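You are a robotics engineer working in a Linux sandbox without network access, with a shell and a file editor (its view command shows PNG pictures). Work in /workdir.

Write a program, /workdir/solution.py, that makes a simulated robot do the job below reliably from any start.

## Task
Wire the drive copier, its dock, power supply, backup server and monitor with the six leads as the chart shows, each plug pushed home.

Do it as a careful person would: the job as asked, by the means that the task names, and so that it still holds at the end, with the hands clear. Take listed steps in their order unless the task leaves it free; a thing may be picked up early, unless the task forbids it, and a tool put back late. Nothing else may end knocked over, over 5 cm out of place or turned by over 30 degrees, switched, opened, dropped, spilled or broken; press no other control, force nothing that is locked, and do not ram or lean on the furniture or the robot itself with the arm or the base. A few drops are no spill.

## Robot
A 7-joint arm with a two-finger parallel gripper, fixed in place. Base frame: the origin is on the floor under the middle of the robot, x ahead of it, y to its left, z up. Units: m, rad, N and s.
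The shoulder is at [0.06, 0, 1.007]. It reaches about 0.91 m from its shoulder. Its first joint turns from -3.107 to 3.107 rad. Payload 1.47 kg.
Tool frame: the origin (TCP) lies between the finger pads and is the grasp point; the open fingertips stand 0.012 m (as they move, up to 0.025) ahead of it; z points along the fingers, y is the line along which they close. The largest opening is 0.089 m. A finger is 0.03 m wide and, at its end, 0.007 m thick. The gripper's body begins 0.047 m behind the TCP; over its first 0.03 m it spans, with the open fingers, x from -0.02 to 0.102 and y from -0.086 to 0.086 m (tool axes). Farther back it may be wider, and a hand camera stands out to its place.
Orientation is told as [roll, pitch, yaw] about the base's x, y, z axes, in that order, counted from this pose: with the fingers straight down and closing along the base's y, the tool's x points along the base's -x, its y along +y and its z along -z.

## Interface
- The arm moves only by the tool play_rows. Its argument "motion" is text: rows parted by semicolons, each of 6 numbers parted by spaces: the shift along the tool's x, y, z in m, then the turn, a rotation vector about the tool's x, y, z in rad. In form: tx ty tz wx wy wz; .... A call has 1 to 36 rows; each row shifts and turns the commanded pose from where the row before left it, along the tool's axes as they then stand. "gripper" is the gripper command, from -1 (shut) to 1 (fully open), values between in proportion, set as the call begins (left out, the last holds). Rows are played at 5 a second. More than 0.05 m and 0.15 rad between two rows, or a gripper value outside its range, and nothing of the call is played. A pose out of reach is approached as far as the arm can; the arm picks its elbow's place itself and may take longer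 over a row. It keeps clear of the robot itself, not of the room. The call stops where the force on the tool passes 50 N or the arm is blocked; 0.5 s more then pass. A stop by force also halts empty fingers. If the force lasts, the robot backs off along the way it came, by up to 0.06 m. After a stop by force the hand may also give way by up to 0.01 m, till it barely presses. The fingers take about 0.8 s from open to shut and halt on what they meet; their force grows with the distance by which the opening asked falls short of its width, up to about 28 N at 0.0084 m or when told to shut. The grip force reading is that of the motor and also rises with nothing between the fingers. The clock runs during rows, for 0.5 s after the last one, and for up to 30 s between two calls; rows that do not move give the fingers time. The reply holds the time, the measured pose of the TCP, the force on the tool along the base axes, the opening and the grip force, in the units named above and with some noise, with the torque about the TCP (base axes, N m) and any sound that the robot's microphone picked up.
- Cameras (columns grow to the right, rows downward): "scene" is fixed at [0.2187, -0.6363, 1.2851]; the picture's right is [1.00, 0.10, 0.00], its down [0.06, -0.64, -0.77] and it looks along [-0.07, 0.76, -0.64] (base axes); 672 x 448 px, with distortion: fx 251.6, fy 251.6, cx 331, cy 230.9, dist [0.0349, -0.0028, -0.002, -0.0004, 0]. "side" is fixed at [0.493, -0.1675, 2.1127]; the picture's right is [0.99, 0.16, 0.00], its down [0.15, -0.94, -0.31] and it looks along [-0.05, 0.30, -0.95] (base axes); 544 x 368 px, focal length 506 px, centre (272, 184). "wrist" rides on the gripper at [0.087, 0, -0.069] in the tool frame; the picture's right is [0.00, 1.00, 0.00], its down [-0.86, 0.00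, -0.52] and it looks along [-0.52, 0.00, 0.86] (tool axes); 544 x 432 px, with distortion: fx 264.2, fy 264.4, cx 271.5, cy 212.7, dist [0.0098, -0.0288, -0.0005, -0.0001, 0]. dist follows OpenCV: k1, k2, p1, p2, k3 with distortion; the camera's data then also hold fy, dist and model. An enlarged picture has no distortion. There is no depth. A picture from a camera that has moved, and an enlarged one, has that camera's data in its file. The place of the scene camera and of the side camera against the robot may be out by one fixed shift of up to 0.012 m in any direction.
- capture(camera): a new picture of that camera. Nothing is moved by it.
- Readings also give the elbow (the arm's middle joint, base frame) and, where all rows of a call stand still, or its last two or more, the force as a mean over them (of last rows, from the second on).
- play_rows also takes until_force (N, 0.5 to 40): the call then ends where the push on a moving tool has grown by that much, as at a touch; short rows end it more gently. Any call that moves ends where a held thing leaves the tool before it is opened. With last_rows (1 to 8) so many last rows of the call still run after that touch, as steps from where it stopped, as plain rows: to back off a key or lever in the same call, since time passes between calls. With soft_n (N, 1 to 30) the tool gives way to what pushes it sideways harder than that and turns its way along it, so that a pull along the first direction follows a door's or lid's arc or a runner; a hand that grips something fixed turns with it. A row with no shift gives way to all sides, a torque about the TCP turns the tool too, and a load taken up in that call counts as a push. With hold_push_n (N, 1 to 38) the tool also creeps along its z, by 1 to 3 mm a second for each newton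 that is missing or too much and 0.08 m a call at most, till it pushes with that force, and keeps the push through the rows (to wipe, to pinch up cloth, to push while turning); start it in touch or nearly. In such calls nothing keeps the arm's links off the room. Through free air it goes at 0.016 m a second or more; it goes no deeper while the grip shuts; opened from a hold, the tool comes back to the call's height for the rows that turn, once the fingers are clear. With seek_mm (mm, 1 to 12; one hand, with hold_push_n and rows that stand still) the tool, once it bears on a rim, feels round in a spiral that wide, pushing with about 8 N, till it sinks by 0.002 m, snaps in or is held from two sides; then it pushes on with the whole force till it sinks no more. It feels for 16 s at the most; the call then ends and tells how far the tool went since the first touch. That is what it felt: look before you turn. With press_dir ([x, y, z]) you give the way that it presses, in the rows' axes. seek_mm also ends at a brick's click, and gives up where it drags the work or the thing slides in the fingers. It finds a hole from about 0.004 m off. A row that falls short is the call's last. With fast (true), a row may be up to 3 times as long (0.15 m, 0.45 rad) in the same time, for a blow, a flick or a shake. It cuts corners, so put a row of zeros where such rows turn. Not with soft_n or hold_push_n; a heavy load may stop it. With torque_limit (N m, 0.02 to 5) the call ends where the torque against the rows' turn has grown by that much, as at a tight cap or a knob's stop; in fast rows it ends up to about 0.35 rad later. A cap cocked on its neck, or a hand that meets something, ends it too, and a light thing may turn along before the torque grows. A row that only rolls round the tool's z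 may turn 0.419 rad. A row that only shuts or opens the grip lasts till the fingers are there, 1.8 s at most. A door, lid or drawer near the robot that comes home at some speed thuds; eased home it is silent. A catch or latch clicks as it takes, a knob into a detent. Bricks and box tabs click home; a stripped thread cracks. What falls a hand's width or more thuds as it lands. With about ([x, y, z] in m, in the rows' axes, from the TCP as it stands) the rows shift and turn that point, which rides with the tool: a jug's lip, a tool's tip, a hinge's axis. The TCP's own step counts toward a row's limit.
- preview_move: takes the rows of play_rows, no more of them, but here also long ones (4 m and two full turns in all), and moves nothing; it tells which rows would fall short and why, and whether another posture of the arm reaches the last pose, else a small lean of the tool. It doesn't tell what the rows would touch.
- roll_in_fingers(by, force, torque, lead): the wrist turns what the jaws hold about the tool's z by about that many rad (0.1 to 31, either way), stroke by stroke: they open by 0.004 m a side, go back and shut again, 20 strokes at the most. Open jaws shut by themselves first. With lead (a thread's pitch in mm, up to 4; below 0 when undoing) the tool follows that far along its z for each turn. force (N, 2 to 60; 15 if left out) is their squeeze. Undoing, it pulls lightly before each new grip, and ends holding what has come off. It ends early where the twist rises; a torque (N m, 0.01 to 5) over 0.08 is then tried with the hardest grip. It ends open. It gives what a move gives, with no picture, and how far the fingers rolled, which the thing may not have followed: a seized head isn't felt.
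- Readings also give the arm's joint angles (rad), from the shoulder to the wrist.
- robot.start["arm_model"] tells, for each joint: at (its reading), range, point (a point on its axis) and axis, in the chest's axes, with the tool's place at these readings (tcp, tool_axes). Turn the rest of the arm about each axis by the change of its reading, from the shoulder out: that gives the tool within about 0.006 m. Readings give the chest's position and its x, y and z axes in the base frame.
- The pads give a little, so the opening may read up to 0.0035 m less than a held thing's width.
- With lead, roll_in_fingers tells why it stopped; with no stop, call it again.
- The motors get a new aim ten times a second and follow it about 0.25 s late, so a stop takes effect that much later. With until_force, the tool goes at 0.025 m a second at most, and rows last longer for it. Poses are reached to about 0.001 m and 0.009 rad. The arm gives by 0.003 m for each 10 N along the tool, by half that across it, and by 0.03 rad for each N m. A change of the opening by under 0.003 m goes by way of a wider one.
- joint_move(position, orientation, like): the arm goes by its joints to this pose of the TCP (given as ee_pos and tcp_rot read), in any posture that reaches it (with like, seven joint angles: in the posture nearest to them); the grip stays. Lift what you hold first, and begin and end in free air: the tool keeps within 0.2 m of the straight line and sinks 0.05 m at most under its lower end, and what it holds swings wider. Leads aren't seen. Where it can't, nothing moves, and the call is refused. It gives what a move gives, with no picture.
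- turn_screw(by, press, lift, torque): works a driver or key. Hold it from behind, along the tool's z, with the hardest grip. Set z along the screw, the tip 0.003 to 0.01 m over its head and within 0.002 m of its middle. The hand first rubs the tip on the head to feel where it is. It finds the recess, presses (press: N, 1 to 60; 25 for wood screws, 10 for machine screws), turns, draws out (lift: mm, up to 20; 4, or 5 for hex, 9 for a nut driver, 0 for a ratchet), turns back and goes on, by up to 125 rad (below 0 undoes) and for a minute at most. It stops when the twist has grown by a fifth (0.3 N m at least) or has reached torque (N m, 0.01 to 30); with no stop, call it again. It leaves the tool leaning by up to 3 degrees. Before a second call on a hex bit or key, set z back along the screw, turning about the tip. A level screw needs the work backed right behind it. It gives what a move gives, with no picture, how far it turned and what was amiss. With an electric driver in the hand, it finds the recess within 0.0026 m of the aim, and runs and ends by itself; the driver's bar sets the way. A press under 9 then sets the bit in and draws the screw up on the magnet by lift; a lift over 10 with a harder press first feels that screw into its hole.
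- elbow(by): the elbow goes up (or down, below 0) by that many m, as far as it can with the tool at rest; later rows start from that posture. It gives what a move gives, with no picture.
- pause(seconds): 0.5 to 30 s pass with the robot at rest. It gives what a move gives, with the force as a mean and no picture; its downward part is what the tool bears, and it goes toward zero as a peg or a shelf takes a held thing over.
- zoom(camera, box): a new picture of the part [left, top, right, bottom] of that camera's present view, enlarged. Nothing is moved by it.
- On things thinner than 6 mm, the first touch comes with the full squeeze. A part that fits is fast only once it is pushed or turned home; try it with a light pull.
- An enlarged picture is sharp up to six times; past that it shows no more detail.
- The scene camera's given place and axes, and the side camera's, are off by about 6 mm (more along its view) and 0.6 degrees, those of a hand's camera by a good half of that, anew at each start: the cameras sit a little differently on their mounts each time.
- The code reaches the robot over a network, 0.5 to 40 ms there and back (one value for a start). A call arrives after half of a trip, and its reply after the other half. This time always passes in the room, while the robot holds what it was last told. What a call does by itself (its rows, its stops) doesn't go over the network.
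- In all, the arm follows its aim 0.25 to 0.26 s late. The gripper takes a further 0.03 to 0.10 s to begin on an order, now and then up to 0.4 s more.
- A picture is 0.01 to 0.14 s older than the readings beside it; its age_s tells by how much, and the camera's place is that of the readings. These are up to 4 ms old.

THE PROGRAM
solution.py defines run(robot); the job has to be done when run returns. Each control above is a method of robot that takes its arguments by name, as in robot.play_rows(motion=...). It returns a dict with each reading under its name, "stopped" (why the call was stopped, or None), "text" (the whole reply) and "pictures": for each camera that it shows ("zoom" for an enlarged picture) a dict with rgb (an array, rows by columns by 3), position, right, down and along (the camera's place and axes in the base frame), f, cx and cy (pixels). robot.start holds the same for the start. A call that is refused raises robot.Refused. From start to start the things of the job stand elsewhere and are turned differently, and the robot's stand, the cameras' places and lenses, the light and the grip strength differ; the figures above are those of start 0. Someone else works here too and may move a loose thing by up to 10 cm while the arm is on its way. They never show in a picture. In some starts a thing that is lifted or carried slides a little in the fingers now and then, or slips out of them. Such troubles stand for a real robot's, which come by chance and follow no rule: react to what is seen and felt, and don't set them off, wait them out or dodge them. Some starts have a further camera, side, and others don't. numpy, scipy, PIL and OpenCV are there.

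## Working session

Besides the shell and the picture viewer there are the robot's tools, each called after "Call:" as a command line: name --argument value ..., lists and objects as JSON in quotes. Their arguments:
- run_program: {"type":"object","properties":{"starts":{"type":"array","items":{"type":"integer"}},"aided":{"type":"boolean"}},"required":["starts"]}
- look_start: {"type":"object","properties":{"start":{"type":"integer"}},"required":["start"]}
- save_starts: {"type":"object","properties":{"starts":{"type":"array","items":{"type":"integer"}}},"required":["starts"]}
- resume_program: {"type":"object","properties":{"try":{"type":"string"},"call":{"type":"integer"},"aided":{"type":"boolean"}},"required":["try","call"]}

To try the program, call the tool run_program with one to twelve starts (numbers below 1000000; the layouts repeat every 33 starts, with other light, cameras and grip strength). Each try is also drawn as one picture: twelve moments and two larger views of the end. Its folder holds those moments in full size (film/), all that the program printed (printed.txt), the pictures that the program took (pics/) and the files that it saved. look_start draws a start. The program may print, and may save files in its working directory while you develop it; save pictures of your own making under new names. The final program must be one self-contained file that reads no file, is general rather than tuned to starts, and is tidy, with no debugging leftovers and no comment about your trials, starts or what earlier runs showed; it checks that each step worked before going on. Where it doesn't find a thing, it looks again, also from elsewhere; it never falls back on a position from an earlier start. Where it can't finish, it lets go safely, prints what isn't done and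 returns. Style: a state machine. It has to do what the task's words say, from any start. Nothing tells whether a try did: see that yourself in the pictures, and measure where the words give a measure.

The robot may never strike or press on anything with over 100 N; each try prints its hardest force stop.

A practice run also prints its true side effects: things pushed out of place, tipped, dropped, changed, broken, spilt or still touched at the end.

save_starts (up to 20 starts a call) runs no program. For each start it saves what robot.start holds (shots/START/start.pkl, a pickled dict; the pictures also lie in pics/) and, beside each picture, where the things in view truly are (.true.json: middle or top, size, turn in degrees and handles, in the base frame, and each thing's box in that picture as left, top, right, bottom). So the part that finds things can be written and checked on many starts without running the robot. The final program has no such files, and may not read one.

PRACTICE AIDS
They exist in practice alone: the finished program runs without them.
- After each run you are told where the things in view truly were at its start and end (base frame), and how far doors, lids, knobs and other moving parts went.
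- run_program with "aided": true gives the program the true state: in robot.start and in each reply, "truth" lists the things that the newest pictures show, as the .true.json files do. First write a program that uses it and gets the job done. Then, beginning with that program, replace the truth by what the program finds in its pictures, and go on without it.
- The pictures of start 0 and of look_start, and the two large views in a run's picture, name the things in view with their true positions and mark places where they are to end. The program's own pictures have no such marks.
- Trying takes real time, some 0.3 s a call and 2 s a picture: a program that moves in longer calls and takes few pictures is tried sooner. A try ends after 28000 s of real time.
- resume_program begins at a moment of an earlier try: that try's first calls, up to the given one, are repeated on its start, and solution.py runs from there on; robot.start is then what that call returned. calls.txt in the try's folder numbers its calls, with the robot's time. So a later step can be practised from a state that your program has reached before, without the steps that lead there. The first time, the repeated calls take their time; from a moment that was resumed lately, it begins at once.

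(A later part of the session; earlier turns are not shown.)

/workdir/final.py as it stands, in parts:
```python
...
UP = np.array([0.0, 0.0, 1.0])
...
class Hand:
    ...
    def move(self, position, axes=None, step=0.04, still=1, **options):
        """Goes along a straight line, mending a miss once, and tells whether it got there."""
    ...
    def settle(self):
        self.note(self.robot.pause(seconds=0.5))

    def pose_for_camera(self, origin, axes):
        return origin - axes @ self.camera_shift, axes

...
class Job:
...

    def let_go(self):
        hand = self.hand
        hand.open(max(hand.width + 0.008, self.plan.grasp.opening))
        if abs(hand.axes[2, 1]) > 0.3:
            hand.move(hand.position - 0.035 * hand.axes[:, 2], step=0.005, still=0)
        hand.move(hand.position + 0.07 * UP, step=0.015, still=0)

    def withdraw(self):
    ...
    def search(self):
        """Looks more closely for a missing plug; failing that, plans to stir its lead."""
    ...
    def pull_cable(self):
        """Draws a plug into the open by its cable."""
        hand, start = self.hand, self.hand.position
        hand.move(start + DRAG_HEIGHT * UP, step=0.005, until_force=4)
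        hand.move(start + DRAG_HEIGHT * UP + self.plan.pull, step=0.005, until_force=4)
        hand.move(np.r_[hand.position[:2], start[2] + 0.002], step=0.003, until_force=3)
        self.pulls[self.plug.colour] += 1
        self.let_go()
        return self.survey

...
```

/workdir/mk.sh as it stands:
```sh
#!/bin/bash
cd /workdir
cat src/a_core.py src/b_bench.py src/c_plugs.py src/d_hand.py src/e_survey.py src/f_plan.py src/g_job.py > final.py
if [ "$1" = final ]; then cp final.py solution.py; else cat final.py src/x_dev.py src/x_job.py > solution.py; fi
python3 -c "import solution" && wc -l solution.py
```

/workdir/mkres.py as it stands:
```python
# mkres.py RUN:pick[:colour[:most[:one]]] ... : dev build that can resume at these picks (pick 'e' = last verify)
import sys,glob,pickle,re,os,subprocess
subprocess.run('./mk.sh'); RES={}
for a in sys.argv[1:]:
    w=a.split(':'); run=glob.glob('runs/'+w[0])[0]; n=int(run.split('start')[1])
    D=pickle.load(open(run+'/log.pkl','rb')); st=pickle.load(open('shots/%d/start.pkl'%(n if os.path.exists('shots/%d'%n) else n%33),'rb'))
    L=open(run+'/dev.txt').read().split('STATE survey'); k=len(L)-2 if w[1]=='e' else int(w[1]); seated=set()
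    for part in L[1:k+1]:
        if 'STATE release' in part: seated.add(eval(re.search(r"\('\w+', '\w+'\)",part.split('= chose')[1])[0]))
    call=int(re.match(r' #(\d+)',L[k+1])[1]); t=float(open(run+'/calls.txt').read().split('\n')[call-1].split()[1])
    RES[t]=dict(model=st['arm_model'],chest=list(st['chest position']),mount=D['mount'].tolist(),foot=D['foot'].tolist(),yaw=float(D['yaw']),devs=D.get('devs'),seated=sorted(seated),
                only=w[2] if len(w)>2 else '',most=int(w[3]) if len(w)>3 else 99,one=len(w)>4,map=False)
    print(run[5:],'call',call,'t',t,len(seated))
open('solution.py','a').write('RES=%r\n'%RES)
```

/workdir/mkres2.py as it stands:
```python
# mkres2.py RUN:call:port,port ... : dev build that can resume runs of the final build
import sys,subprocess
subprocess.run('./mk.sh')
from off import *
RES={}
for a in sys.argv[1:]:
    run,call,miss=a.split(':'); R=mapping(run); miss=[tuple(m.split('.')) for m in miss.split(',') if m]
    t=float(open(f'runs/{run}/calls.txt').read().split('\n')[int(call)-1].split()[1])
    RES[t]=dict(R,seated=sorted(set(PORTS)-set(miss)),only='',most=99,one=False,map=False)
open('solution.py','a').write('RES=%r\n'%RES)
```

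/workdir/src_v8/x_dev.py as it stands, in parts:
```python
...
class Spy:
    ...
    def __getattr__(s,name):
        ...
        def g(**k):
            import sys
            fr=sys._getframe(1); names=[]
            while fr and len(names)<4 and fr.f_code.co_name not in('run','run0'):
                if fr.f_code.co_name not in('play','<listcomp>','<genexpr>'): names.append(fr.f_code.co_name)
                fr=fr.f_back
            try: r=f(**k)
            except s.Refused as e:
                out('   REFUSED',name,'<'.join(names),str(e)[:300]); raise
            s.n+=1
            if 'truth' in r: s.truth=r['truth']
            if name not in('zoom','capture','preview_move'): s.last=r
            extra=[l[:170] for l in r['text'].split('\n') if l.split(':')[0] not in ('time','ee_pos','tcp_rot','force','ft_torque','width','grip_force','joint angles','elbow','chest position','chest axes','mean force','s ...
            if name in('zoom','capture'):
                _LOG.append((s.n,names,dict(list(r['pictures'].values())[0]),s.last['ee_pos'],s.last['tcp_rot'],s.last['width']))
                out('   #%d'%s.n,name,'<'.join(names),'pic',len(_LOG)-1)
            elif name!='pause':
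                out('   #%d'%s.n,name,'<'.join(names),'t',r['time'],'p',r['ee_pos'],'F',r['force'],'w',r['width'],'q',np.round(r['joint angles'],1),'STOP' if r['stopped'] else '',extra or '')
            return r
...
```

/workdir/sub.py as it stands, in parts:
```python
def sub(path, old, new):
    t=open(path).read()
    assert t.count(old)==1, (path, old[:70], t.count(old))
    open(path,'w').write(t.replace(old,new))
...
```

Call:
resume_program --try "031_start203" --call 574

```text
start 203: the program ran to its end; ended at 1384 s after 372 calls; force stops 0; side effects: none; picture: runs/032_start203/film.png
truly, at the start (base frame, m): red lead middle [0.438, 0.399, 0.742]; red plug middle [0.296, 0.477, 0.745], turned 52.0 degrees; red plug middle [0.328, 0.518, 0.745], turned 52.0 degrees; green lead middle [0.279, 0.411, 0.742]; green plug middle [0.188, 0.542, 0.745], turned 29.0 degrees; green plug middle [0.233, 0.567, 0.745], turned 29.0 degrees; white lead middle [0.626, 0.185, 0.743]; white plug middle [0.558, 0.243, 0.746], turned 36.0 degrees; white plug middle [0.601, 0.273, 0.746], turned 36.0 degrees; black lead middle [0.523, 0.154, 0.743]; black plug middle [0.428, 0.194, 0.746], turned 53.0 degrees; black plug middle [0.46, 0.236, 0.746], turned 53.0 degrees; yellow lead middle [0.805, -0.021, 0.744]; yellow plug middle [0.738, 0.078, 0.747], turned 21.0 degrees; yellow plug middle [0.787, 0.097, 0.746], turned 20.0 degrees; purple lead middle [0.725, 0.019, 0.743]
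truly, at the end (base frame, m): red lead middle [0.441, 0.421, 0.755]; red plug middle [0.324, 0.614, 0.774], turned -45.0 degrees; red plug middle [0.593, 0.345, 0.774], turned -45.0 degrees; green lead middle [0.406, 0.357, 0.753]; green plug middle [0.36, 0.579, 0.774], turned -45.0 degrees; green plug middle [0.628, 0.31, 0.773], turned -45.0 degrees; white lead middle [0.377, 0.478, 0.775]; white plug middle [0.395, 0.544, 0.774], turned 135.0 degrees; white plug middle [0.457, 0.481, 0.774], turned -45.0 degrees; black lead middle [0.461, 0.341, 0.758]; black plug middle [0.495, 0.443, 0.774], turned -45.0 degrees; black plug middle [0.558, 0.381, 0.774], turned -45.0 degrees; yellow lead middle [0.647, 0.14, 0.755]; yellow plug middle [0.665, 0.276, 0.774], turned -45.0 degrees; yellow plug middle [0.778, 0.163, 0.773], turned -45.0 degrees; purple lead middle [0.709, 0.074, 0.757]
12  0y? 1y?ZC 2yC V 4pC. 6yC. V 9pC. V
```

Call:
resume_program --try "031_start201" --call 972

```text
start 201: the program ran to its end; ended at 1740 s after 209 calls; force stops 0; side effects: none; picture: runs/033_start201/film.png
truly, at the start (base frame, m): red lead middle [0.409, 0.285, 0.742]; red plug middle [0.325, 0.419, 0.745], turned 29.0 degrees; red plug middle [0.369, 0.444, 0.745], turned 22.0 degrees; green lead middle [0.436, 0.206, 0.745]; green plug middle [0.289, 0.284, 0.745], turned 56.0 degrees; green plug middle [0.315, 0.299, 0.745], turned 48.0 degrees; white lead middle [0.679, 0.092, 0.743]; white plug middle [0.577, 0.103, 0.746], turned 69.0 degrees; white plug middle [0.596, 0.152, 0.746], turned 69.0 degrees; black lead middle [0.564, 0.222, 0.743]; black plug middle [0.469, 0.26, 0.746], turned 53.0 degrees; black plug middle [0.498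, 0.301, 0.746], turned 55.0 degrees; yellow lead middle [0.803, -0.073, 0.743]; yellow plug middle [0.734, 0.025, 0.746], turned 22.0 degrees; yellow plug middle [0.783, 0.044, 0.746], turned 22.0 degrees; purple lead middle [0.738, -0.108, 0.743]
truly, at the end (base frame, m): red lead middle [0.486, 0.289, 0.751]; red plug middle [0.36, 0.508, 0.774], turned -45.0 degrees; red plug middle [0.628, 0.239, 0.774], turned -45.0 degrees; green lead middle [0.45, 0.259, 0.756]; green plug middle [0.395, 0.473, 0.774], turned -45.0 degrees; green plug middle [0.664, 0.204, 0.773], turned -45.0 degrees; white lead middle [0.389, 0.38, 0.76]; white plug middle [0.492, 0.375, 0.774], turned -45.0 degrees; white plug middle [0.43, 0.437, 0.775], turned -45.0 degrees; black lead middle [0.494, 0.238, 0.757]; black plug middle [0.531, 0.337, 0.774], turned -45.0 degrees; black plug middle [0.593, 0.275, 0.774], turned -45.0 degrees; yellow lead middle [0.681, 0.035, 0.756]; yellow plug middle [0.7, 0.17, 0.774], turned -45.0 degrees; yellow plug middle [0.814, 0.057, 0.774], turned -45.0 degrees; purple lead middle [0.739, -0.035, 0.756]
12  0pBx 1px 2pC V.. V
```

```bash
cd /workdir && grep -nE "pull_cable|heard|= plan|= plug|= gaps (server|monitor|copier)" runs/032_start203/dev.txt | grep -v "STATE" | cut -c1-210 | head -40; grep -hE "heard.*pop" runs/02[6-9]*/dev.txt runs/030*/dev.txt | cut -c1-230
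```

```text
57:  = plan tilt 15 skew 0 roll 0 flip 0 along 0 open 15 cost 0.0 pull at (192 -95) by (-139 -57)
68:   #56 play_rows move<pull_cable t 959.6 p [0.7069, 0.1158, 0.783] F [-0.2, 0.7, 0.7] w 0.0033 q [ 0.1  0.7  0.1  1.7  0.1  0.5 -0.4]  
69:   #57 play_rows move<pull_cable t 965.3 p [0.5976, 0.1611, 0.7832] F [1.8, 0.1, 0.2] w 0.0033 q [ 0.2  0.4  0.1  2.1  0.1  0.3 -0.3] STOP 
70:   #58 play_rows move<pull_cable t 967.0 p [0.5994, 0.1608, 0.7715] F [2.6, 1.3, 1.4] w 0.0033 q [ 0.2  0.5  0.1  2.1  0.1  0.3 -0.3]  
71:   #59 play_rows open<let_go<pull_cable t 968.1 p [0.5993, 0.1608, 0.771] F [3.5, 1.2, 1.1] w 0.0151 q [ 0.2  0.5  0.1  2.1  0.1  0.3 -0.3]  
72:   #60 play_rows move<let_go<pull_cable t 969.6 p [0.5992, 0.1605, 0.8395] F [6.5, 2.1, -2.0] w 0.015 q [ 0.2  0.3  0.1  2.1  0.1  0.4 -0.3]  
74:   #61 play_rows move<rise<swing_to<swing t 970.8 p [0.5965, 0.1568, 0.9207] F [-0.3, -0.1, -1.2] w 0.0152 q [ 0.2  0.2  0.   2.   0.1  0.7 -0.3]  ['heard: pop']
94:  = plug yellow (83.3 -68.0 7.2) yaw 17 pitch -3 roll 0 fit 0.95 
95:  = plan tilt 15 skew 0 roll 0 flip 1 along 0 open 15 cost 0.0 pull at (170 -208) by (80 0)
106:   #88 play_rows move<pull_cable t 1008.9 p [0.6133, 0.0559, 0.7845] F [0.0, 0.4, 0.1] w 0.0021 q [ 0.3  0.5 -0.1  1.9 -0.3  0.8  1.8]  
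107:   #89 play_rows move<pull_cable t 1013.0 p [0.6704, -0.0005, 0.7847] F [-0.2, -0.4, 0.5] w 0.0021 q [ 0.2  0.7 -0.1  1.6 -0.3  0.8  1.7]  
108:   #90 play_rows move<pull_cable t 1014.8 p [0.6713, 0.0001, 0.7709] F [-0.2, 0.0, 0.8] w 0.0021 q [ 0.2  0.7 -0.1  1.6 -0.3  0.8  1.7]  
109:   #91 play_rows open<let_go<pull_cable t 1015.9 p [0.6713, 0.0, 0.771] F [0.3, 0.7, 0.4] w 0.0147 q [ 0.2  0.7 -0.1  1.6 -0.3  0.8  1.7]  
110:   #92 play_rows move<let_go<pull_cable t 1017.5 p [0.67, 0.0014, 0.8412] F [0.3, -0.5, 0.3] w 0.0147 q [ 0.2  0.6 -0.1  1.6 -0.2  0.9  1.6]  
131:  = gaps copier POWER -0.6 y-0 f0.94 | SOURCE -0.5 y-0 f0.96 | TARGET -0.2 y-0 f0.95
135:  = gaps server NETWORK -0.3 y-0 f0.97
138:  = gaps monitor SCREEN -0.5 y-2 f0.94
158:  = plug purple (107.8 -101.8 5.9) yaw 55 pitch 1 roll -1 fit 0.93 
159:  = plan tilt 45 skew 0 roll 0 flip 0 along 0 open 15 cost 0.7 pull at (200 -188) by (106 106)
168:   #143 play_rows move<pull_cable t 1072.9 p [0.6474, 0.0415, 0.783] F [-0.9, -1.2, 0.4] w 0.0025 q [-0.4  0.7  0.3  1.8  0.8  0.9 -2.2]  
169:   #144 play_rows move<pull_cable t 1079.6 p [0.7985, 0.0421, 0.7829] F [-0.2, 0.1, 0.4] w 0.0025 q [-0.2  1.3  0.2  0.7  0.6  1.2 -1.8]  
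170:   #145 play_rows move<pull_cable t 1081.3 p [0.7981, 0.0425, 0.7719] F [0.0, -0.1, 0.1] w 0.0025 q [-0.2  1.3  0.2  0.7  0.6  1.2 -1.8]  
171:   #146 play_rows open<let_go<pull_cable t 1082.4 p [0.7981, 0.0425, 0.772] F [0.4, -0.2, 0.0] w 0.0148 q [-0.2  1.3  0.2  0.7  0.6  1.2 -1.8]  
172:   #147 play_rows move<let_go<pull_cable t 1084.1 p [0.7979, 0.0424, 0.8399] F [0.9, -0.1, 0.3] w 0.0148 q [-0.3  1.2  0.2  0.8  0.6  1.2 -1.7]  
197:  = plug purple (186.6 -79.3 9.8) yaw 44 pitch -1 roll -15 fit 0.91 
198:  = plan tilt 45 skew 0 roll 0 flip 0 along -10 open 31 cost 1.4 direct
218:   #187 play_rows press<push t 1144.3 p [0.6878, 0.227, 0.7987] F [0.3, -0.2, 1.7] w 0.0213 q [-0.1  0.7  0.5  1.8  1.4  0.1 -1.9] STOP ['the tool went since the first touch: [0.0069, 0.0059, 0.0014]', 'hea
244:  = plug yellow (193.9 -35.4 7.0) yaw -6 pitch -2 roll 1 fit 0.95 
245:  = plan tilt 15 skew 0 roll 0 flip 0 along 0 open 15 cost 0.0 pull at (190 -103) by (-139 -57)
254:   #215 play_rows move<pull_cable t 1182.9 p [0.698, 0.1095, 0.7829] F [-0.2, 0.6, -0.4] w 0.0033 q [ 0.   0.7  0.1  1.6  0.2  0.6 -1. ]  
255:   #216 play_rows move<pull_cable t 1188.1 p [0.605, 0.1508, 0.7853] F [2.7, 1.4, -0.1] w 0.0033 q [ 0.1  0.5  0.2  2.   0.2  0.4 -0.9] STOP 
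256:   #217 play_rows move<pull_cable t 1189.4 p [0.6046, 0.1509, 0.7781] F [2.6, 2.2, -0.8] w 0.0033 q [ 0.1  0.5  0.2  2.   0.2  0.4 -0.9] STOP 
257:   #218 play_rows open<let_go<pull_cable t 1190.5 p [0.6049, 0.1504, 0.7785] F [4.2, 2.9, 0.7] w 0.0151 q [ 0.1  0.5  0.2  2.   0.2  0.4 -0.9]  
258:   #219 play_rows move<let_go<pull_cable t 1192.0 p [0.6032, 0.1508, 0.8452] F [3.9, 4.1, -2.8] w 0.0151 q [ 0.1  0.3  0.2  2.   0.2  0.6 -0.9]  
259:   #220 play_rows move<let_go<pull_cable t 1192.8 p [0.6052, 0.1507, 0.8489] F [5.3, 3.3, -2.3] w 0.0151 q [ 0.1  0.3  0.2  2.   0.2  0.6 -0.9]  
261:   #221 play_rows move<rise<swing_to<swing t 1193.8 p [0.6064, 0.1486, 0.922] F [-0.4, -0.3, -0.9] w 0.015 q [ 0.1  0.2  0.2  1.9  0.2  0.8 -0.9]  ['heard: pop']
280:  = plug yellow (99.8 -59.4 6.9) yaw 1 pitch -3 roll 1 fit 0.96 
281:  = plan tilt 38 skew 0 roll 0 flip 0 along -11 open 25 cost 0.2 direct
299:   #253 play_rows press<push t 1237.9 p [0.6548, 0.2642, 0.7966] F [-0.5, 0.1, -0.6] w 0.0147 q [ 0.1  0.7  0.4  1.9  1.1  0.  -1.5] STOP ['the tool went since the first touch: [0.0076, 0.0067, 0.0028]', 'h
325:  = gaps copier POWER -0.4 y-0 f0.93 | SOURCE -0.4 y-0 f0.96 | TARGET 0.0 y0 f0.94 | NETWORK -0.1 y0 f0.99
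   #681 play_rows move<rise<swing_to<swing t 1145.2 p [0.6254, -0.0721, 0.9223] F [-0.3, -0.8, 0.0] w 0.0154 q [-0.3  0.5  0.1  1.4  0.1  1.4 -2.5]  ['heard: pop']
   #433 play_rows move<rise<swing_to<swing t 716.7 p [0.5953, 0.1185, 0.9183] F [-0.6, -0.1, -1.0] w 0.0152 q [-0.   0.4  0.2  1.7  0.2  1.2 -2. ]  ['heard: pop']
   #711 play_rows move<rise<swing_to<swing t 1148.6 p [0.531, 0.1474, 0.9783] F [-0.5, -0.3, -0.7] w 0.0148 q [ 0.7 -0.  -0.3  2.1 -0.6  1.   1.6]  ['heard: pop']
   #314 play_rows move<rise<swing_to<swing t 498.4 p [0.3537, 0.5028, 0.9201] F [0.0, 0.2, -1.0] w 0.02 q [ 0.8  0.4  0.6  2.   1.7 -0.6 -1.5]  ['heard: pop']
   #315 joint_move joint_move<swing_to<swing<perch t 501.8 p [0.2938, 0.3599, 1.087] F [-0.5, -0.3, -0.1] w 0.02 q [ 0.5 -0.4  0.4  2.1  0.2  1.1  0.1]  ['heard: pop, thud, thud']
   #588 play_rows move<rise<swing_to<swing t 1034.9 p [0.2112, 0.5022, 0.9813] F [-0.2, 0.0, 0.8] w 0.02 q [ 1.1  0.3  0.7  2.3  1.2 -1.  -0.7]  ['heard: pop, pop']
   #567 play_rows move<rise<swing_to<swing t 915.6 p [0.6535, -0.032, 0.9192] F [0.9, 0.3, -0.8] w 0.0153 q [-0.2  0.6  0.2  1.4  0.1  1.3 -2.2]  ['heard: pop']
   #546 play_rows move<rise<swing_to<swing t 891.2 p [0.5123, 0.0255, 0.9796] F [0.9, 0.3, -0.6] w 0.0147 q [ 0.5 -0.1 -0.2  2.2 -0.6  1.1  1.8]  ['heard: pop']
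   #535 play_rows move<rise<swing_to<swing t 863.8 p [0.6483, -0.0284, 0.9829] F [-0.7, 0.0, 0.2] w 0.0151 q [ 0.2  0.3 -0.2  1.6 -0.2  1.1  1.2]  ['heard: pop']
```

```bash
cd /workdir && grep -hE -B7 "heard: pop" runs/02[6-9]*/dev.txt runs/030*/dev.txt | grep -vE "^STATE|  = " | sed -E 's/ q \[[^]]*\]//; s/play_rows //' | cut -c1-150; echo; grep -hE "move<let_go|move<withdraw" runs/02[7-9]*/dev.txt runs/030*/dev.txt | python3 -c "
import sys,re,numpy as np
F=[(np.linalg.norm(eval(re.search(r'F (\[.*?\])',l)[1])),l.split()[2]) for l in sys.stdin]
for k in sorted(set(n for _,n in F)):
    f=np.array([a for a,n in F if n==k]); print(k,len(f),np.percentile(f,[50,90,99]).round(1),np.sort(f)[-8:].round(1))
"
```

```text
   #676 move<pull_cable t 1135.6 p [0.6248, 0.0134, 0.7831] F [0.3, -1.2, 0.3] w 0.003  
   #677 move<pull_cable t 1139.7 p [0.6235, -0.0681, 0.7851] F [1.6, 0.0, 0.1] w 0.003  
   #678 move<pull_cable t 1141.4 p [0.6241, -0.0685, 0.77] F [0.9, 0.9, -0.5] w 0.003  
   #679 open<let_go<pull_cable t 1142.5 p [0.6245, -0.0681, 0.7702] F [1.0, 1.5, 0.4] w 0.0145  
   #680 move<let_go<pull_cable t 1144.1 p [0.6239, -0.0685, 0.8392] F [3.5, 1.7, -0.7] w 0.0145  
   #681 move<rise<swing_to<swing t 1145.2 p [0.6254, -0.0721, 0.9223] F [-0.3, -0.8, 0.0] w 0.0154  ['heard: pop']
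--
   #428 move<pull_cable t 705.7 p [0.6723, 0.197, 0.7823] F [0.4, 1.6, 0.9] w 0.0031  
   #429 move<pull_cable t 711.0 p [0.595, 0.1181, 0.7827] F [0.5, 1.0, 0.2] w 0.0031  
   #430 move<pull_cable t 712.8 p [0.5958, 0.1177, 0.7715] F [0.4, 1.5, 0.1] w 0.0031  
   #431 open<let_go<pull_cable t 714.3 p [0.5957, 0.1175, 0.7716] F [1.3, 0.7, -0.7] w 0.0152  
   #432 move<let_go<pull_cable t 715.8 p [0.5953, 0.1193, 0.841] F [1.4, 3.8, -2.5] w 0.0146  
   #433 move<rise<swing_to<swing t 716.7 p [0.5953, 0.1185, 0.9183] F [-0.6, -0.1, -1.0] w 0.0152  ['heard: pop']
--
   #706 move<pull_cable t 1139.4 p [0.5698, 0.1885, 0.7847] F [-0.1, -1.0, -0.4] w 0.003  
   #707 move<pull_cable t 1142.8 p [0.5291, 0.1481, 0.7844] F [0.5, 1.6, 0.3] w 0.003 STOP 
   #708 move<pull_cable t 1144.7 p [0.53, 0.1491, 0.7706] F [0.8, 0.4, 0.1] w 0.003  
   #709 open<let_go<pull_cable t 1145.8 p [0.5293, 0.1511, 0.771] F [0.5, 2.3, 0.2] w 0.0148  
   #710 move<let_go<pull_cable t 1147.3 p [0.5294, 0.1482, 0.8412] F [1.5, 3.5, -1.8] w 0.0148  
   #711 move<rise<swing_to<swing t 1148.6 p [0.531, 0.1474, 0.9783] F [-0.5, -0.3, -0.7] w 0.0148  ['heard: pop']
--
   #311 press<push t 493.9 p [0.3827, 0.5316, 0.7966] F [-0.8, -1.0, 0.0] w 0.012 STOP ['the tool went since the first touch: [0.0053, 0.0066, 0.0012]
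   #312 open<withdraw<release t 495.0 p [0.3827, 0.5316, 0.7967] F [-0.2, -0.6, 0.4] w 0.02  
   #313 move<withdraw<release t 496.7 p [0.3542, 0.5032, 0.8564] F [-0.1, -0.4, -0.4] w 0.02  
   #314 move<rise<swing_to<swing t 498.4 p [0.3537, 0.5028, 0.9201] F [0.0, 0.2, -1.0] w 0.02  ['heard: pop']
   #315 joint_move joint_move<swing_to<swing<perch t 501.8 p [0.2938, 0.3599, 1.087] F [-0.5, -0.3, -0.1] w 0.02  ['heard: pop, thud, thud']
--
   #585 press<push t 1030.8 p [0.2401, 0.5305, 0.791] F [-0.9, -0.3, -0.5] w 0.0123 STOP ['the tool went since the first touch: [0.0046, 0.0049, 0.001
   #586 open<withdraw<release t 1031.9 p [0.2401, 0.5303, 0.7911] F [0.5, -0.4, 0.7] w 0.0195  
   #587 move<withdraw<release t 1033.5 p [0.2117, 0.5017, 0.8502] F [0.5, -0.8, -1.1] w 0.02  
   #588 move<rise<swing_to<swing t 1034.9 p [0.2112, 0.5022, 0.9813] F [-0.2, 0.0, 0.8] w 0.02  ['heard: pop, pop']
--
   #562 move<pull_cable t 906.4 p [0.7128, -0.0075, 0.7825] F [0.1, -0.3, 0.2] w 0.0031  
   #563 move<pull_cable t 910.1 p [0.6525, -0.0319, 0.7849] F [2.5, 2.9, 0.0] w 0.0031 STOP 
   #564 move<pull_cable t 911.8 p [0.6537, -0.0314, 0.7706] F [1.6, 1.4, 0.0] w 0.0031  
   #565 open<let_go<pull_cable t 912.9 p [0.6536, -0.0319, 0.7703] F [1.3, 1.6, 0.5] w 0.0147  
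   #566 move<let_go<pull_cable t 914.5 p [0.653, -0.0296, 0.8397] F [1.5, 3.8, -0.6] w 0.0153  
   #567 move<rise<swing_to<swing t 915.6 p [0.6535, -0.032, 0.9192] F [0.9, 0.3, -0.8] w 0.0153  ['heard: pop']
--
   #541 move<pull_cable t 882.5 p [0.5603, 0.0451, 0.7837] F [-0.5, 0.5, 0.0] w 0.0028  
   #542 move<pull_cable t 885.5 p [0.5124, 0.0268, 0.7854] F [1.8, 1.9, -0.4] w 0.0028 STOP 
   #543 move<pull_cable t 887.2 p [0.5122, 0.0275, 0.7713] F [1.5, 2.9, 0.3] w 0.0028  
   #544 open<let_go<pull_cable t 888.4 p [0.5121, 0.0266, 0.7712] F [2.1, 0.6, 0.7] w 0.0147  
   #545 move<let_go<pull_cable t 889.9 p [0.5137, 0.0269, 0.8408] F [1.3, 3.8, -0.7] w 0.0147  
   #546 move<rise<swing_to<swing t 891.2 p [0.5123, 0.0255, 0.9796] F [0.9, 0.3, -0.6] w 0.0147  ['heard: pop']
--
   #530 move<pull_cable t 853.9 p [0.7086, -0.0036, 0.7832] F [-0.2, -0.5, -0.3] w 0.0029  
   #531 move<pull_cable t 857.7 p [0.6469, -0.0276, 0.7853] F [1.5, 2.0, -0.4] w 0.0029 STOP 
   #532 move<pull_cable t 859.6 p [0.6488, -0.0279, 0.7688] F [1.6, 3.7, 1.0] w 0.0029  
   #533 open<let_go<pull_cable t 860.8 p [0.6492, -0.028, 0.7685] F [1.8, 2.9, 0.6] w 0.0148  
   #534 move<let_go<pull_cable t 862.3 p [0.6476, -0.0272, 0.8379] F [2.2, 2.9, -0.7] w 0.0152  
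   #535 move<rise<swing_to<swing t 863.8 p [0.6483, -0.0284, 0.9829] F [-0.7, 0.0, 0.2] w 0.0151  ['heard: pop']

move<let_go<give_up 35 [0.8 1.2 1.3] [1.1 1.1 1.2 1.2 1.2 1.2 1.2 1.3]
move<let_go<lay_down 88 [0.8 1.2 1.6] [1.2 1.2 1.3 1.3 1.3 1.4 1.5 1.6]
move<let_go<pull_cable 128 [0.8 1.5 4.2] [1.8 2.9 3.7 4.  4.1 4.1 4.2 4.8]
move<withdraw<release 544 [0.8 1.2 1.7] [1.6 1.7 1.7 1.7 1.7 1.7 1.8 2.1]
move<withdraw<reseat 87 [0.7 1.2 1.6] [1.3 1.3 1.3 1.3 1.5 1.5 1.6 1.6]
```

```bash
cd /workdir && export OMP_NUM_THREADS=1 OPENBLAS_NUM_THREADS=1; python3 - <<'E'
from sub import *
sub(H,'''    def pose_for_camera(''','''    def give_way(self):
        """Goes along with a cable that tugs at the fingers till it is slack; tells whether one did."""
        for steps in range(3):
            self.settle()
            tug = np.array(self.reply["force"]) * [1, 1, 0]
            if np.linalg.norm(tug) < 1.0:
                return steps > 0
            self.move(self.position + 0.025 * tug / np.linalg.norm(tug), step=0.005, until_force=6)
        return True

    def pose_for_camera(''')
sub(G,'''        hand.move(hand.position + 0.07 * UP, step=0.015, still=0)
''','''        for rise in (0.07, 0.03, 0.03, 0.03):
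            hand.move(hand.position + rise * UP, step=0.015, still=0)
            if not hand.give_way():
                break
''')
sub(G,'''    def let_go(self):
''','''    def let_go(self):
        """Opens the fingers and lifts them clear, without taking along a loop of cable that has caught on them."""
''')
sub(G,'''self.plan.pull, step=0.005, until_force=4)
''','''self.plan.pull, step=0.005, until_force=4)
        hand.give_way()
''')
sub('src/x_dev.py',"elif name!='pause':","elif name!='pause' or 'give_way' in names:")
E
grep -lE "heard: pop'" runs/02[6-9]*/dev.txt runs/030*/dev.txt | while read f; do echo $f $(awk '/^STATE survey/{k++} /heard: pop/{print k-2; exit}' $f); done; python3 mkres2.py 031_start203:574:copier.NETWORK
```

```text
runs/027_start119/dev.txt 17
runs/027_start126/dev.txt 10
runs/028_start136/dev.txt 6
runs/029_start144/dev.txt 14
runs/029_start145/dev.txt 13
runs/030_start177/dev.txt 12
1882 solution.py
```

Call:
resume_program --try "031_start203" --call 574

```text
start 203: the program ran to its end; ended at 1078 s after 147 calls; force stops 0; side effects: none; picture: runs/034_start203/film.png
truly, at the start (base frame, m): red lead middle [0.438, 0.399, 0.742]; red plug middle [0.296, 0.477, 0.745], turned 52.0 degrees; red plug middle [0.328, 0.518, 0.745], turned 52.0 degrees; green lead middle [0.279, 0.411, 0.742]; green plug middle [0.188, 0.542, 0.745], turned 29.0 degrees; green plug middle [0.233, 0.567, 0.745], turned 29.0 degrees; white lead middle [0.626, 0.185, 0.743]; white plug middle [0.558, 0.243, 0.746], turned 36.0 degrees; white plug middle [0.601, 0.273, 0.746], turned 36.0 degrees; black lead middle [0.523, 0.154, 0.743]; black plug middle [0.428, 0.194, 0.746], turned 53.0 degrees; black plug middle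 [0.46, 0.236, 0.746], turned 53.0 degrees; yellow lead middle [0.805, -0.021, 0.744]; yellow plug middle [0.738, 0.078, 0.747], turned 21.0 degrees; yellow plug middle [0.787, 0.097, 0.746], turned 20.0 degrees; purple lead middle [0.725, 0.019, 0.743]
truly, at the end (base frame, m): red lead middle [0.441, 0.421, 0.755]; red plug middle [0.324, 0.614, 0.774], turned -45.0 degrees; red plug middle [0.593, 0.345, 0.774], turned -45.0 degrees; green lead middle [0.406, 0.357, 0.753]; green plug middle [0.36, 0.579, 0.774], turned -45.0 degrees; green plug middle [0.628, 0.31, 0.773], turned -45.0 degrees; white lead middle [0.377, 0.478, 0.775]; white plug middle [0.395, 0.544, 0.774], turned 135.0 degrees; white plug middle [0.457, 0.481, 0.774], turned -45.0 degrees; black lead middle [0.461, 0.341, 0.758]; black plug middle [0.495, 0.443, 0.774], turned -45.0 degrees; black plug middle [0.558, 0.381, 0.774], turned -45.0 degrees; yellow lead middle [0.635, 0.154, 0.757]; yellow plug middle [0.665, 0.276, 0.774], turned -45.0 degrees; yellow plug middle [0.777, 0.163, 0.774], turned -49.0 degrees; purple lead middle [0.7, 0.084, 0.757]
12  0yC 1yC. V
```

```bash
cd /workdir && grep -E "pull_cable|heard|= plan|= plug|= gaps" runs/034_start203/dev.txt | grep -v "STATE" | sed -E 's/ q \[[^]]*\]//; s/play_rows //' | cut -c1-170; python3 mkres.py 027_start119:17 027_start126:10 029_start144:14 029_start145:13 030_start177:12
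```

```text
  = plug yellow (211.7 -40.5 7.0) yaw -22 pitch -2 roll 1 fit 0.79 
  = plan tilt 15 skew 0 roll 0 flip 0 along 0 open 15 cost 0.0 pull at (191 -95) by (-139 -57)
   #30 move<pull_cable t 925.8 p [0.7058, 0.1166, 0.7829] F [0.7, -0.3, 0.5] w 0.0032  
   #31 move<pull_cable t 931.5 p [0.5968, 0.1634, 0.7833] F [1.1, 0.0, 0.3] w 0.0032 STOP 
   #32 pause settle<give_way<pull_cable t 932.5 p [0.5972, 0.1628, 0.7823] F [1.5, -0.1, 0.5] w 0.0032  
   #33 move<give_way<pull_cable t 934.5 p [0.622, 0.1606, 0.782] F [-0.2, -0.1, -0.5] w 0.0032  
   #34 pause settle<give_way<pull_cable t 935.5 p [0.6219, 0.1606, 0.7821] F [0.6, -0.5, 0.2] w 0.0032  
   #35 move<pull_cable t 937.2 p [0.6223, 0.1611, 0.7702] F [0.8, 0.2, 0.6] w 0.0032  
   #36 open<let_go<pull_cable t 938.3 p [0.6222, 0.161, 0.7702] F [0.8, -0.7, -0.2] w 0.0153  
   #37 move<let_go<pull_cable t 939.8 p [0.6215, 0.1612, 0.8398] F [0.2, -0.5, 0.7] w 0.0153  
   #38 pause settle<give_way<let_go<pull_cable t 940.8 p [0.6217, 0.1613, 0.8398] F [0.5, 0.4, 0.2] w 0.0153  
  = plug yellow (106.8 -49.9 6.5) yaw -1 pitch 0 roll 1 fit 0.85 
  = plan tilt 15 skew 0 roll 0 flip 1 along 0 open 15 cost 0.0 pull at (140 -180) by (-139 -57)
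   #71 move<pull_cable t 985.8 p [0.6117, 0.0965, 0.7817] F [-0.2, 0.1, -0.1] w 0.0028  
   #72 move<pull_cable t 992.1 p [0.4937, 0.144, 0.7854] F [2.4, 1.2, 0.3] w 0.0028 STOP 
   #73 pause settle<give_way<pull_cable t 993.1 p [0.4931, 0.1435, 0.7834] F [2.9, 0.6, 0.4] w 0.0028  
   #74 move<give_way<pull_cable t 994.8 p [0.5174, 0.149, 0.7842] F [0.6, 0.0, 0.1] w 0.0028  
   #75 pause settle<give_way<pull_cable t 995.8 p [0.5173, 0.149, 0.7843] F [-0.2, 0.0, -0.2] w 0.0028  
   #76 move<pull_cable t 997.5 p [0.5164, 0.1485, 0.7703] F [-0.2, 0.4, 0.4] w 0.0028  
   #77 open<let_go<pull_cable t 998.6 p [0.5163, 0.1485, 0.7695] F [-0.1, 0.1, 0.3] w 0.0146  
   #78 move<let_go<pull_cable t 1000.1 p [0.5171, 0.1483, 0.8411] F [0.3, 0.7, 0.0] w 0.0146  
   #79 pause settle<give_way<let_go<pull_cable t 1001.1 p [0.5171, 0.148, 0.841] F [1.1, -0.5, 0.5] w 0.0146  
   #80 move<give_way<let_go<pull_cable t 1003.0 p [0.5413, 0.1377, 0.8402] F [0.0, 0.6, 1.2] w 0.0146  
   #81 pause settle<give_way<let_go<pull_cable t 1004.0 p [0.5411, 0.1378, 0.8401] F [-0.3, 0.5, 1.2] w 0.0146  
   #82 move<let_go<pull_cable t 1005.2 p [0.5405, 0.1379, 0.8721] F [0.4, 0.5, 0.3] w 0.0146  
   #83 pause settle<give_way<let_go<pull_cable t 1006.2 p [0.5404, 0.1379, 0.8716] F [0.4, -1.1, 0.4] w 0.0146  
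   #84 move<give_way<let_go<pull_cable t 1008.1 p [0.5503, 0.1149, 0.8695] F [0.5, -0.5, 0.0] w 0.0146  
   #85 pause settle<give_way<let_go<pull_cable t 1009.1 p [0.5503, 0.1147, 0.8695] F [-0.6, 0.3, 0.5] w 0.0146  
   #86 move<let_go<pull_cable t 1010.2 p [0.5499, 0.1149, 0.9] F [-0.5, -0.1, -0.2] w 0.0146  
   #87 pause settle<give_way<let_go<pull_cable t 1011.2 p [0.5501, 0.1152, 0.9001] F [-0.4, 0.7, 0.2] w 0.0146  
  = plug yellow (25.7 -82.6 6.8) yaw 15 pitch -0 roll 0 fit 0.96 
  = plan tilt 45 skew 0 roll 0 flip 0 along -10 open 25 cost 0.0 direct
   #120 press<push t 1056.2 p [0.6544, 0.2645, 0.7969] F [-1.4, -1.3, -0.5] w 0.0147 STOP ['the tool went since the first touch: [0.0069, 0.0064, 0.0018]', 'heard: snap',
  = gaps dock OLD -0.4 y1 f0.79 | NEW -1.1 y0 f0.80 | POWER -0.3 y0 f0.94
  = gaps supply DOCK -0.4 y-0 f0.99 | COPIER -0.3 y-0 f0.94
  = gaps copier POWER -0.7 y-1 f0.91 | SOURCE -0.7 y0 f0.94 | TARGET -0.5 y-0 f0.95 | NETWORK -0.4 y0 f0.97 | SCREEN 0.2 y-4 f0.94
  = gaps server NETWORK 0.6 y-4 f0.97
  = gaps monitor SCREEN -0.8 y-1 f0.94
1882 solution.py
027_start119 call 646 t 1095.7 11
027_start126 call 403 t 668.0 8
029_start144 call 532 t 865.6 9
029_start145 call 510 t 838.4 11
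030_start177 call 499 t 810.4 9
```

```bash
cd /workdir && grep -rh "mean force" runs/00*/printed.txt runs/00*/dev.txt 2>/dev/null | head -3 | cut -c1-300; python3 - <<'E'
from sub import *
sub(H,'''np.array(self.reply["force"]) * [1, 1, 0]''','''np.array(self.reply.get("mean force", self.reply["force"])) * [1, 1, 0]''')
sub('src/x_dev.py',"'F',r['force'],","'F',r['force'],*(['M',r.get('mean force')] if name=='pause' else []),")
E
python3 mkres.py 027_start119:17 027_start126:10 029_start144:14 029_start145:13 030_start177:12
```

```text
pause t 3.9 err mm [ 0.12  0.32 -0.3 ] [ 0.001   0.003  -0.0006] None F [0.4, -0.1, -0.2] T [-0.03, -0.01, 0.03] w 0.0889 0.0 q [ 1.42 -0.56 -0.92  2.83  0.26 -0.31 -0.72] ['mean force: [-0.08, 0.14, 0.06]']
pause t 4.9 err mm [ 0.12  0.32 -0.3 ] [ 0.001   0.003  -0.0006] None F [0.8, 0.3, -0.1] T [-0.02, 0.0, 0.01] w 0.0889 0.1 q [ 1.42 -0.56 -0.92  2.83  0.26 -0.31 -0.72] ['mean force: [-0.41, 0.17, 0.21]']
pause t 9.3 err mm [-0.38 -0.78  0.9 ] [0.0012 0.     0.004 ] None F [-0.4, -0.9, -0.1] T [0.06, -0.02, -0.02] w 0.0889 0.0 q [ 2.15  0.89 -0.63  2.3   0.73 -0.7   0.35] ['mean force: [0.0, -0.13, -0.14]']
1882 solution.py
027_start119 call 646 t 1095.7 11
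027_start126 call 403 t 668.0 8
029_start144 call 532 t 865.6 9
029_start145 call 510 t 838.4 11
030_start177 call 499 t 810.4 9
```

Call:
resume_program --try "027_start119" --call 646

```text
start 119: the program ran to its end; ended at 3167 s after 1426 calls; force stops 0; side effects: none; picture: runs/035_start119/film.png
truly, at the start (base frame, m): red lead middle [0.317, 0.367, 0.742]; red plug middle [0.19, 0.468, 0.745], turned 42.0 degrees; red plug middle [0.229, 0.502, 0.745], turned 42.0 degrees; green lead middle [0.302, 0.28, 0.742]; green plug middle [0.159, 0.356, 0.745], turned 53.0 degrees; green plug middle [0.191, 0.397, 0.745], turned 53.0 degrees; white lead middle [0.52, 0.149, 0.743]; white plug middle [0.439, 0.212, 0.746], turned 38.0 degrees; white plug middle [0.48, 0.243, 0.746], turned 38.0 degrees; black lead middle [0.425, -0.02, 0.742]; black plug middle [0.387, 0.075, 0.746], turned 7.0 degrees; black plug middle [0.438, 0.082, 0.746], turned 7.0 degrees; yellow lead middle [0.684, -0.001, 0.743]; yellow plug middle [0.578, 0.053, 0.746], turned 50.0 degrees; yellow plug middle [0.611, 0.094, 0.746], turned 50.0 degrees; purple lead middle [0.653, -0.073, 0.743]
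truly, at the end (base frame, m): red lead middle [0.358, 0.327, 0.754]; red plug middle [0.254, 0.543, 0.774], turned -45.0 degrees; red plug middle [0.522, 0.275, 0.774], turned -46.0 degrees; green lead middle [0.401, 0.307, 0.759]; green plug middle [0.557, 0.239, 0.774], turned -46.0 degrees; green plug middle [0.289, 0.507, 0.775], turned -43.0 degrees; white lead middle [0.313, 0.446, 0.756]; white plug middle [0.324, 0.473, 0.774], turned -45.0 degrees; white plug middle [0.386, 0.41, 0.774], turned -44.0 degrees; black lead middle [0.441, 0.274, 0.765]; black plug middle [0.425, 0.372, 0.774], turned -43.0 degrees; black plug middle [0.486, 0.309, 0.774], turned -44.0 degrees; yellow lead middle [0.578, 0.067, 0.757]; yellow plug middle [0.595, 0.205, 0.774], turned -45.0 degrees; yellow plug middle [0.708, 0.092, 0.774], turned -44.0 degrees; purple lead middle [0.632, 0.003, 0.755]
12  0yC. VkR V 3rx 4rx 5rC 6rx 7r?. 9rC 10rS? 11rSC 12rSx 13rSC 14rSC V 16rL. 18rC 19rC 20rC 21rC 22rpx 23rx 24r? 25r?Zx. 27gC 28gC 29gC 30g~Bx. 32gC VR VR V 34rL.. V
```

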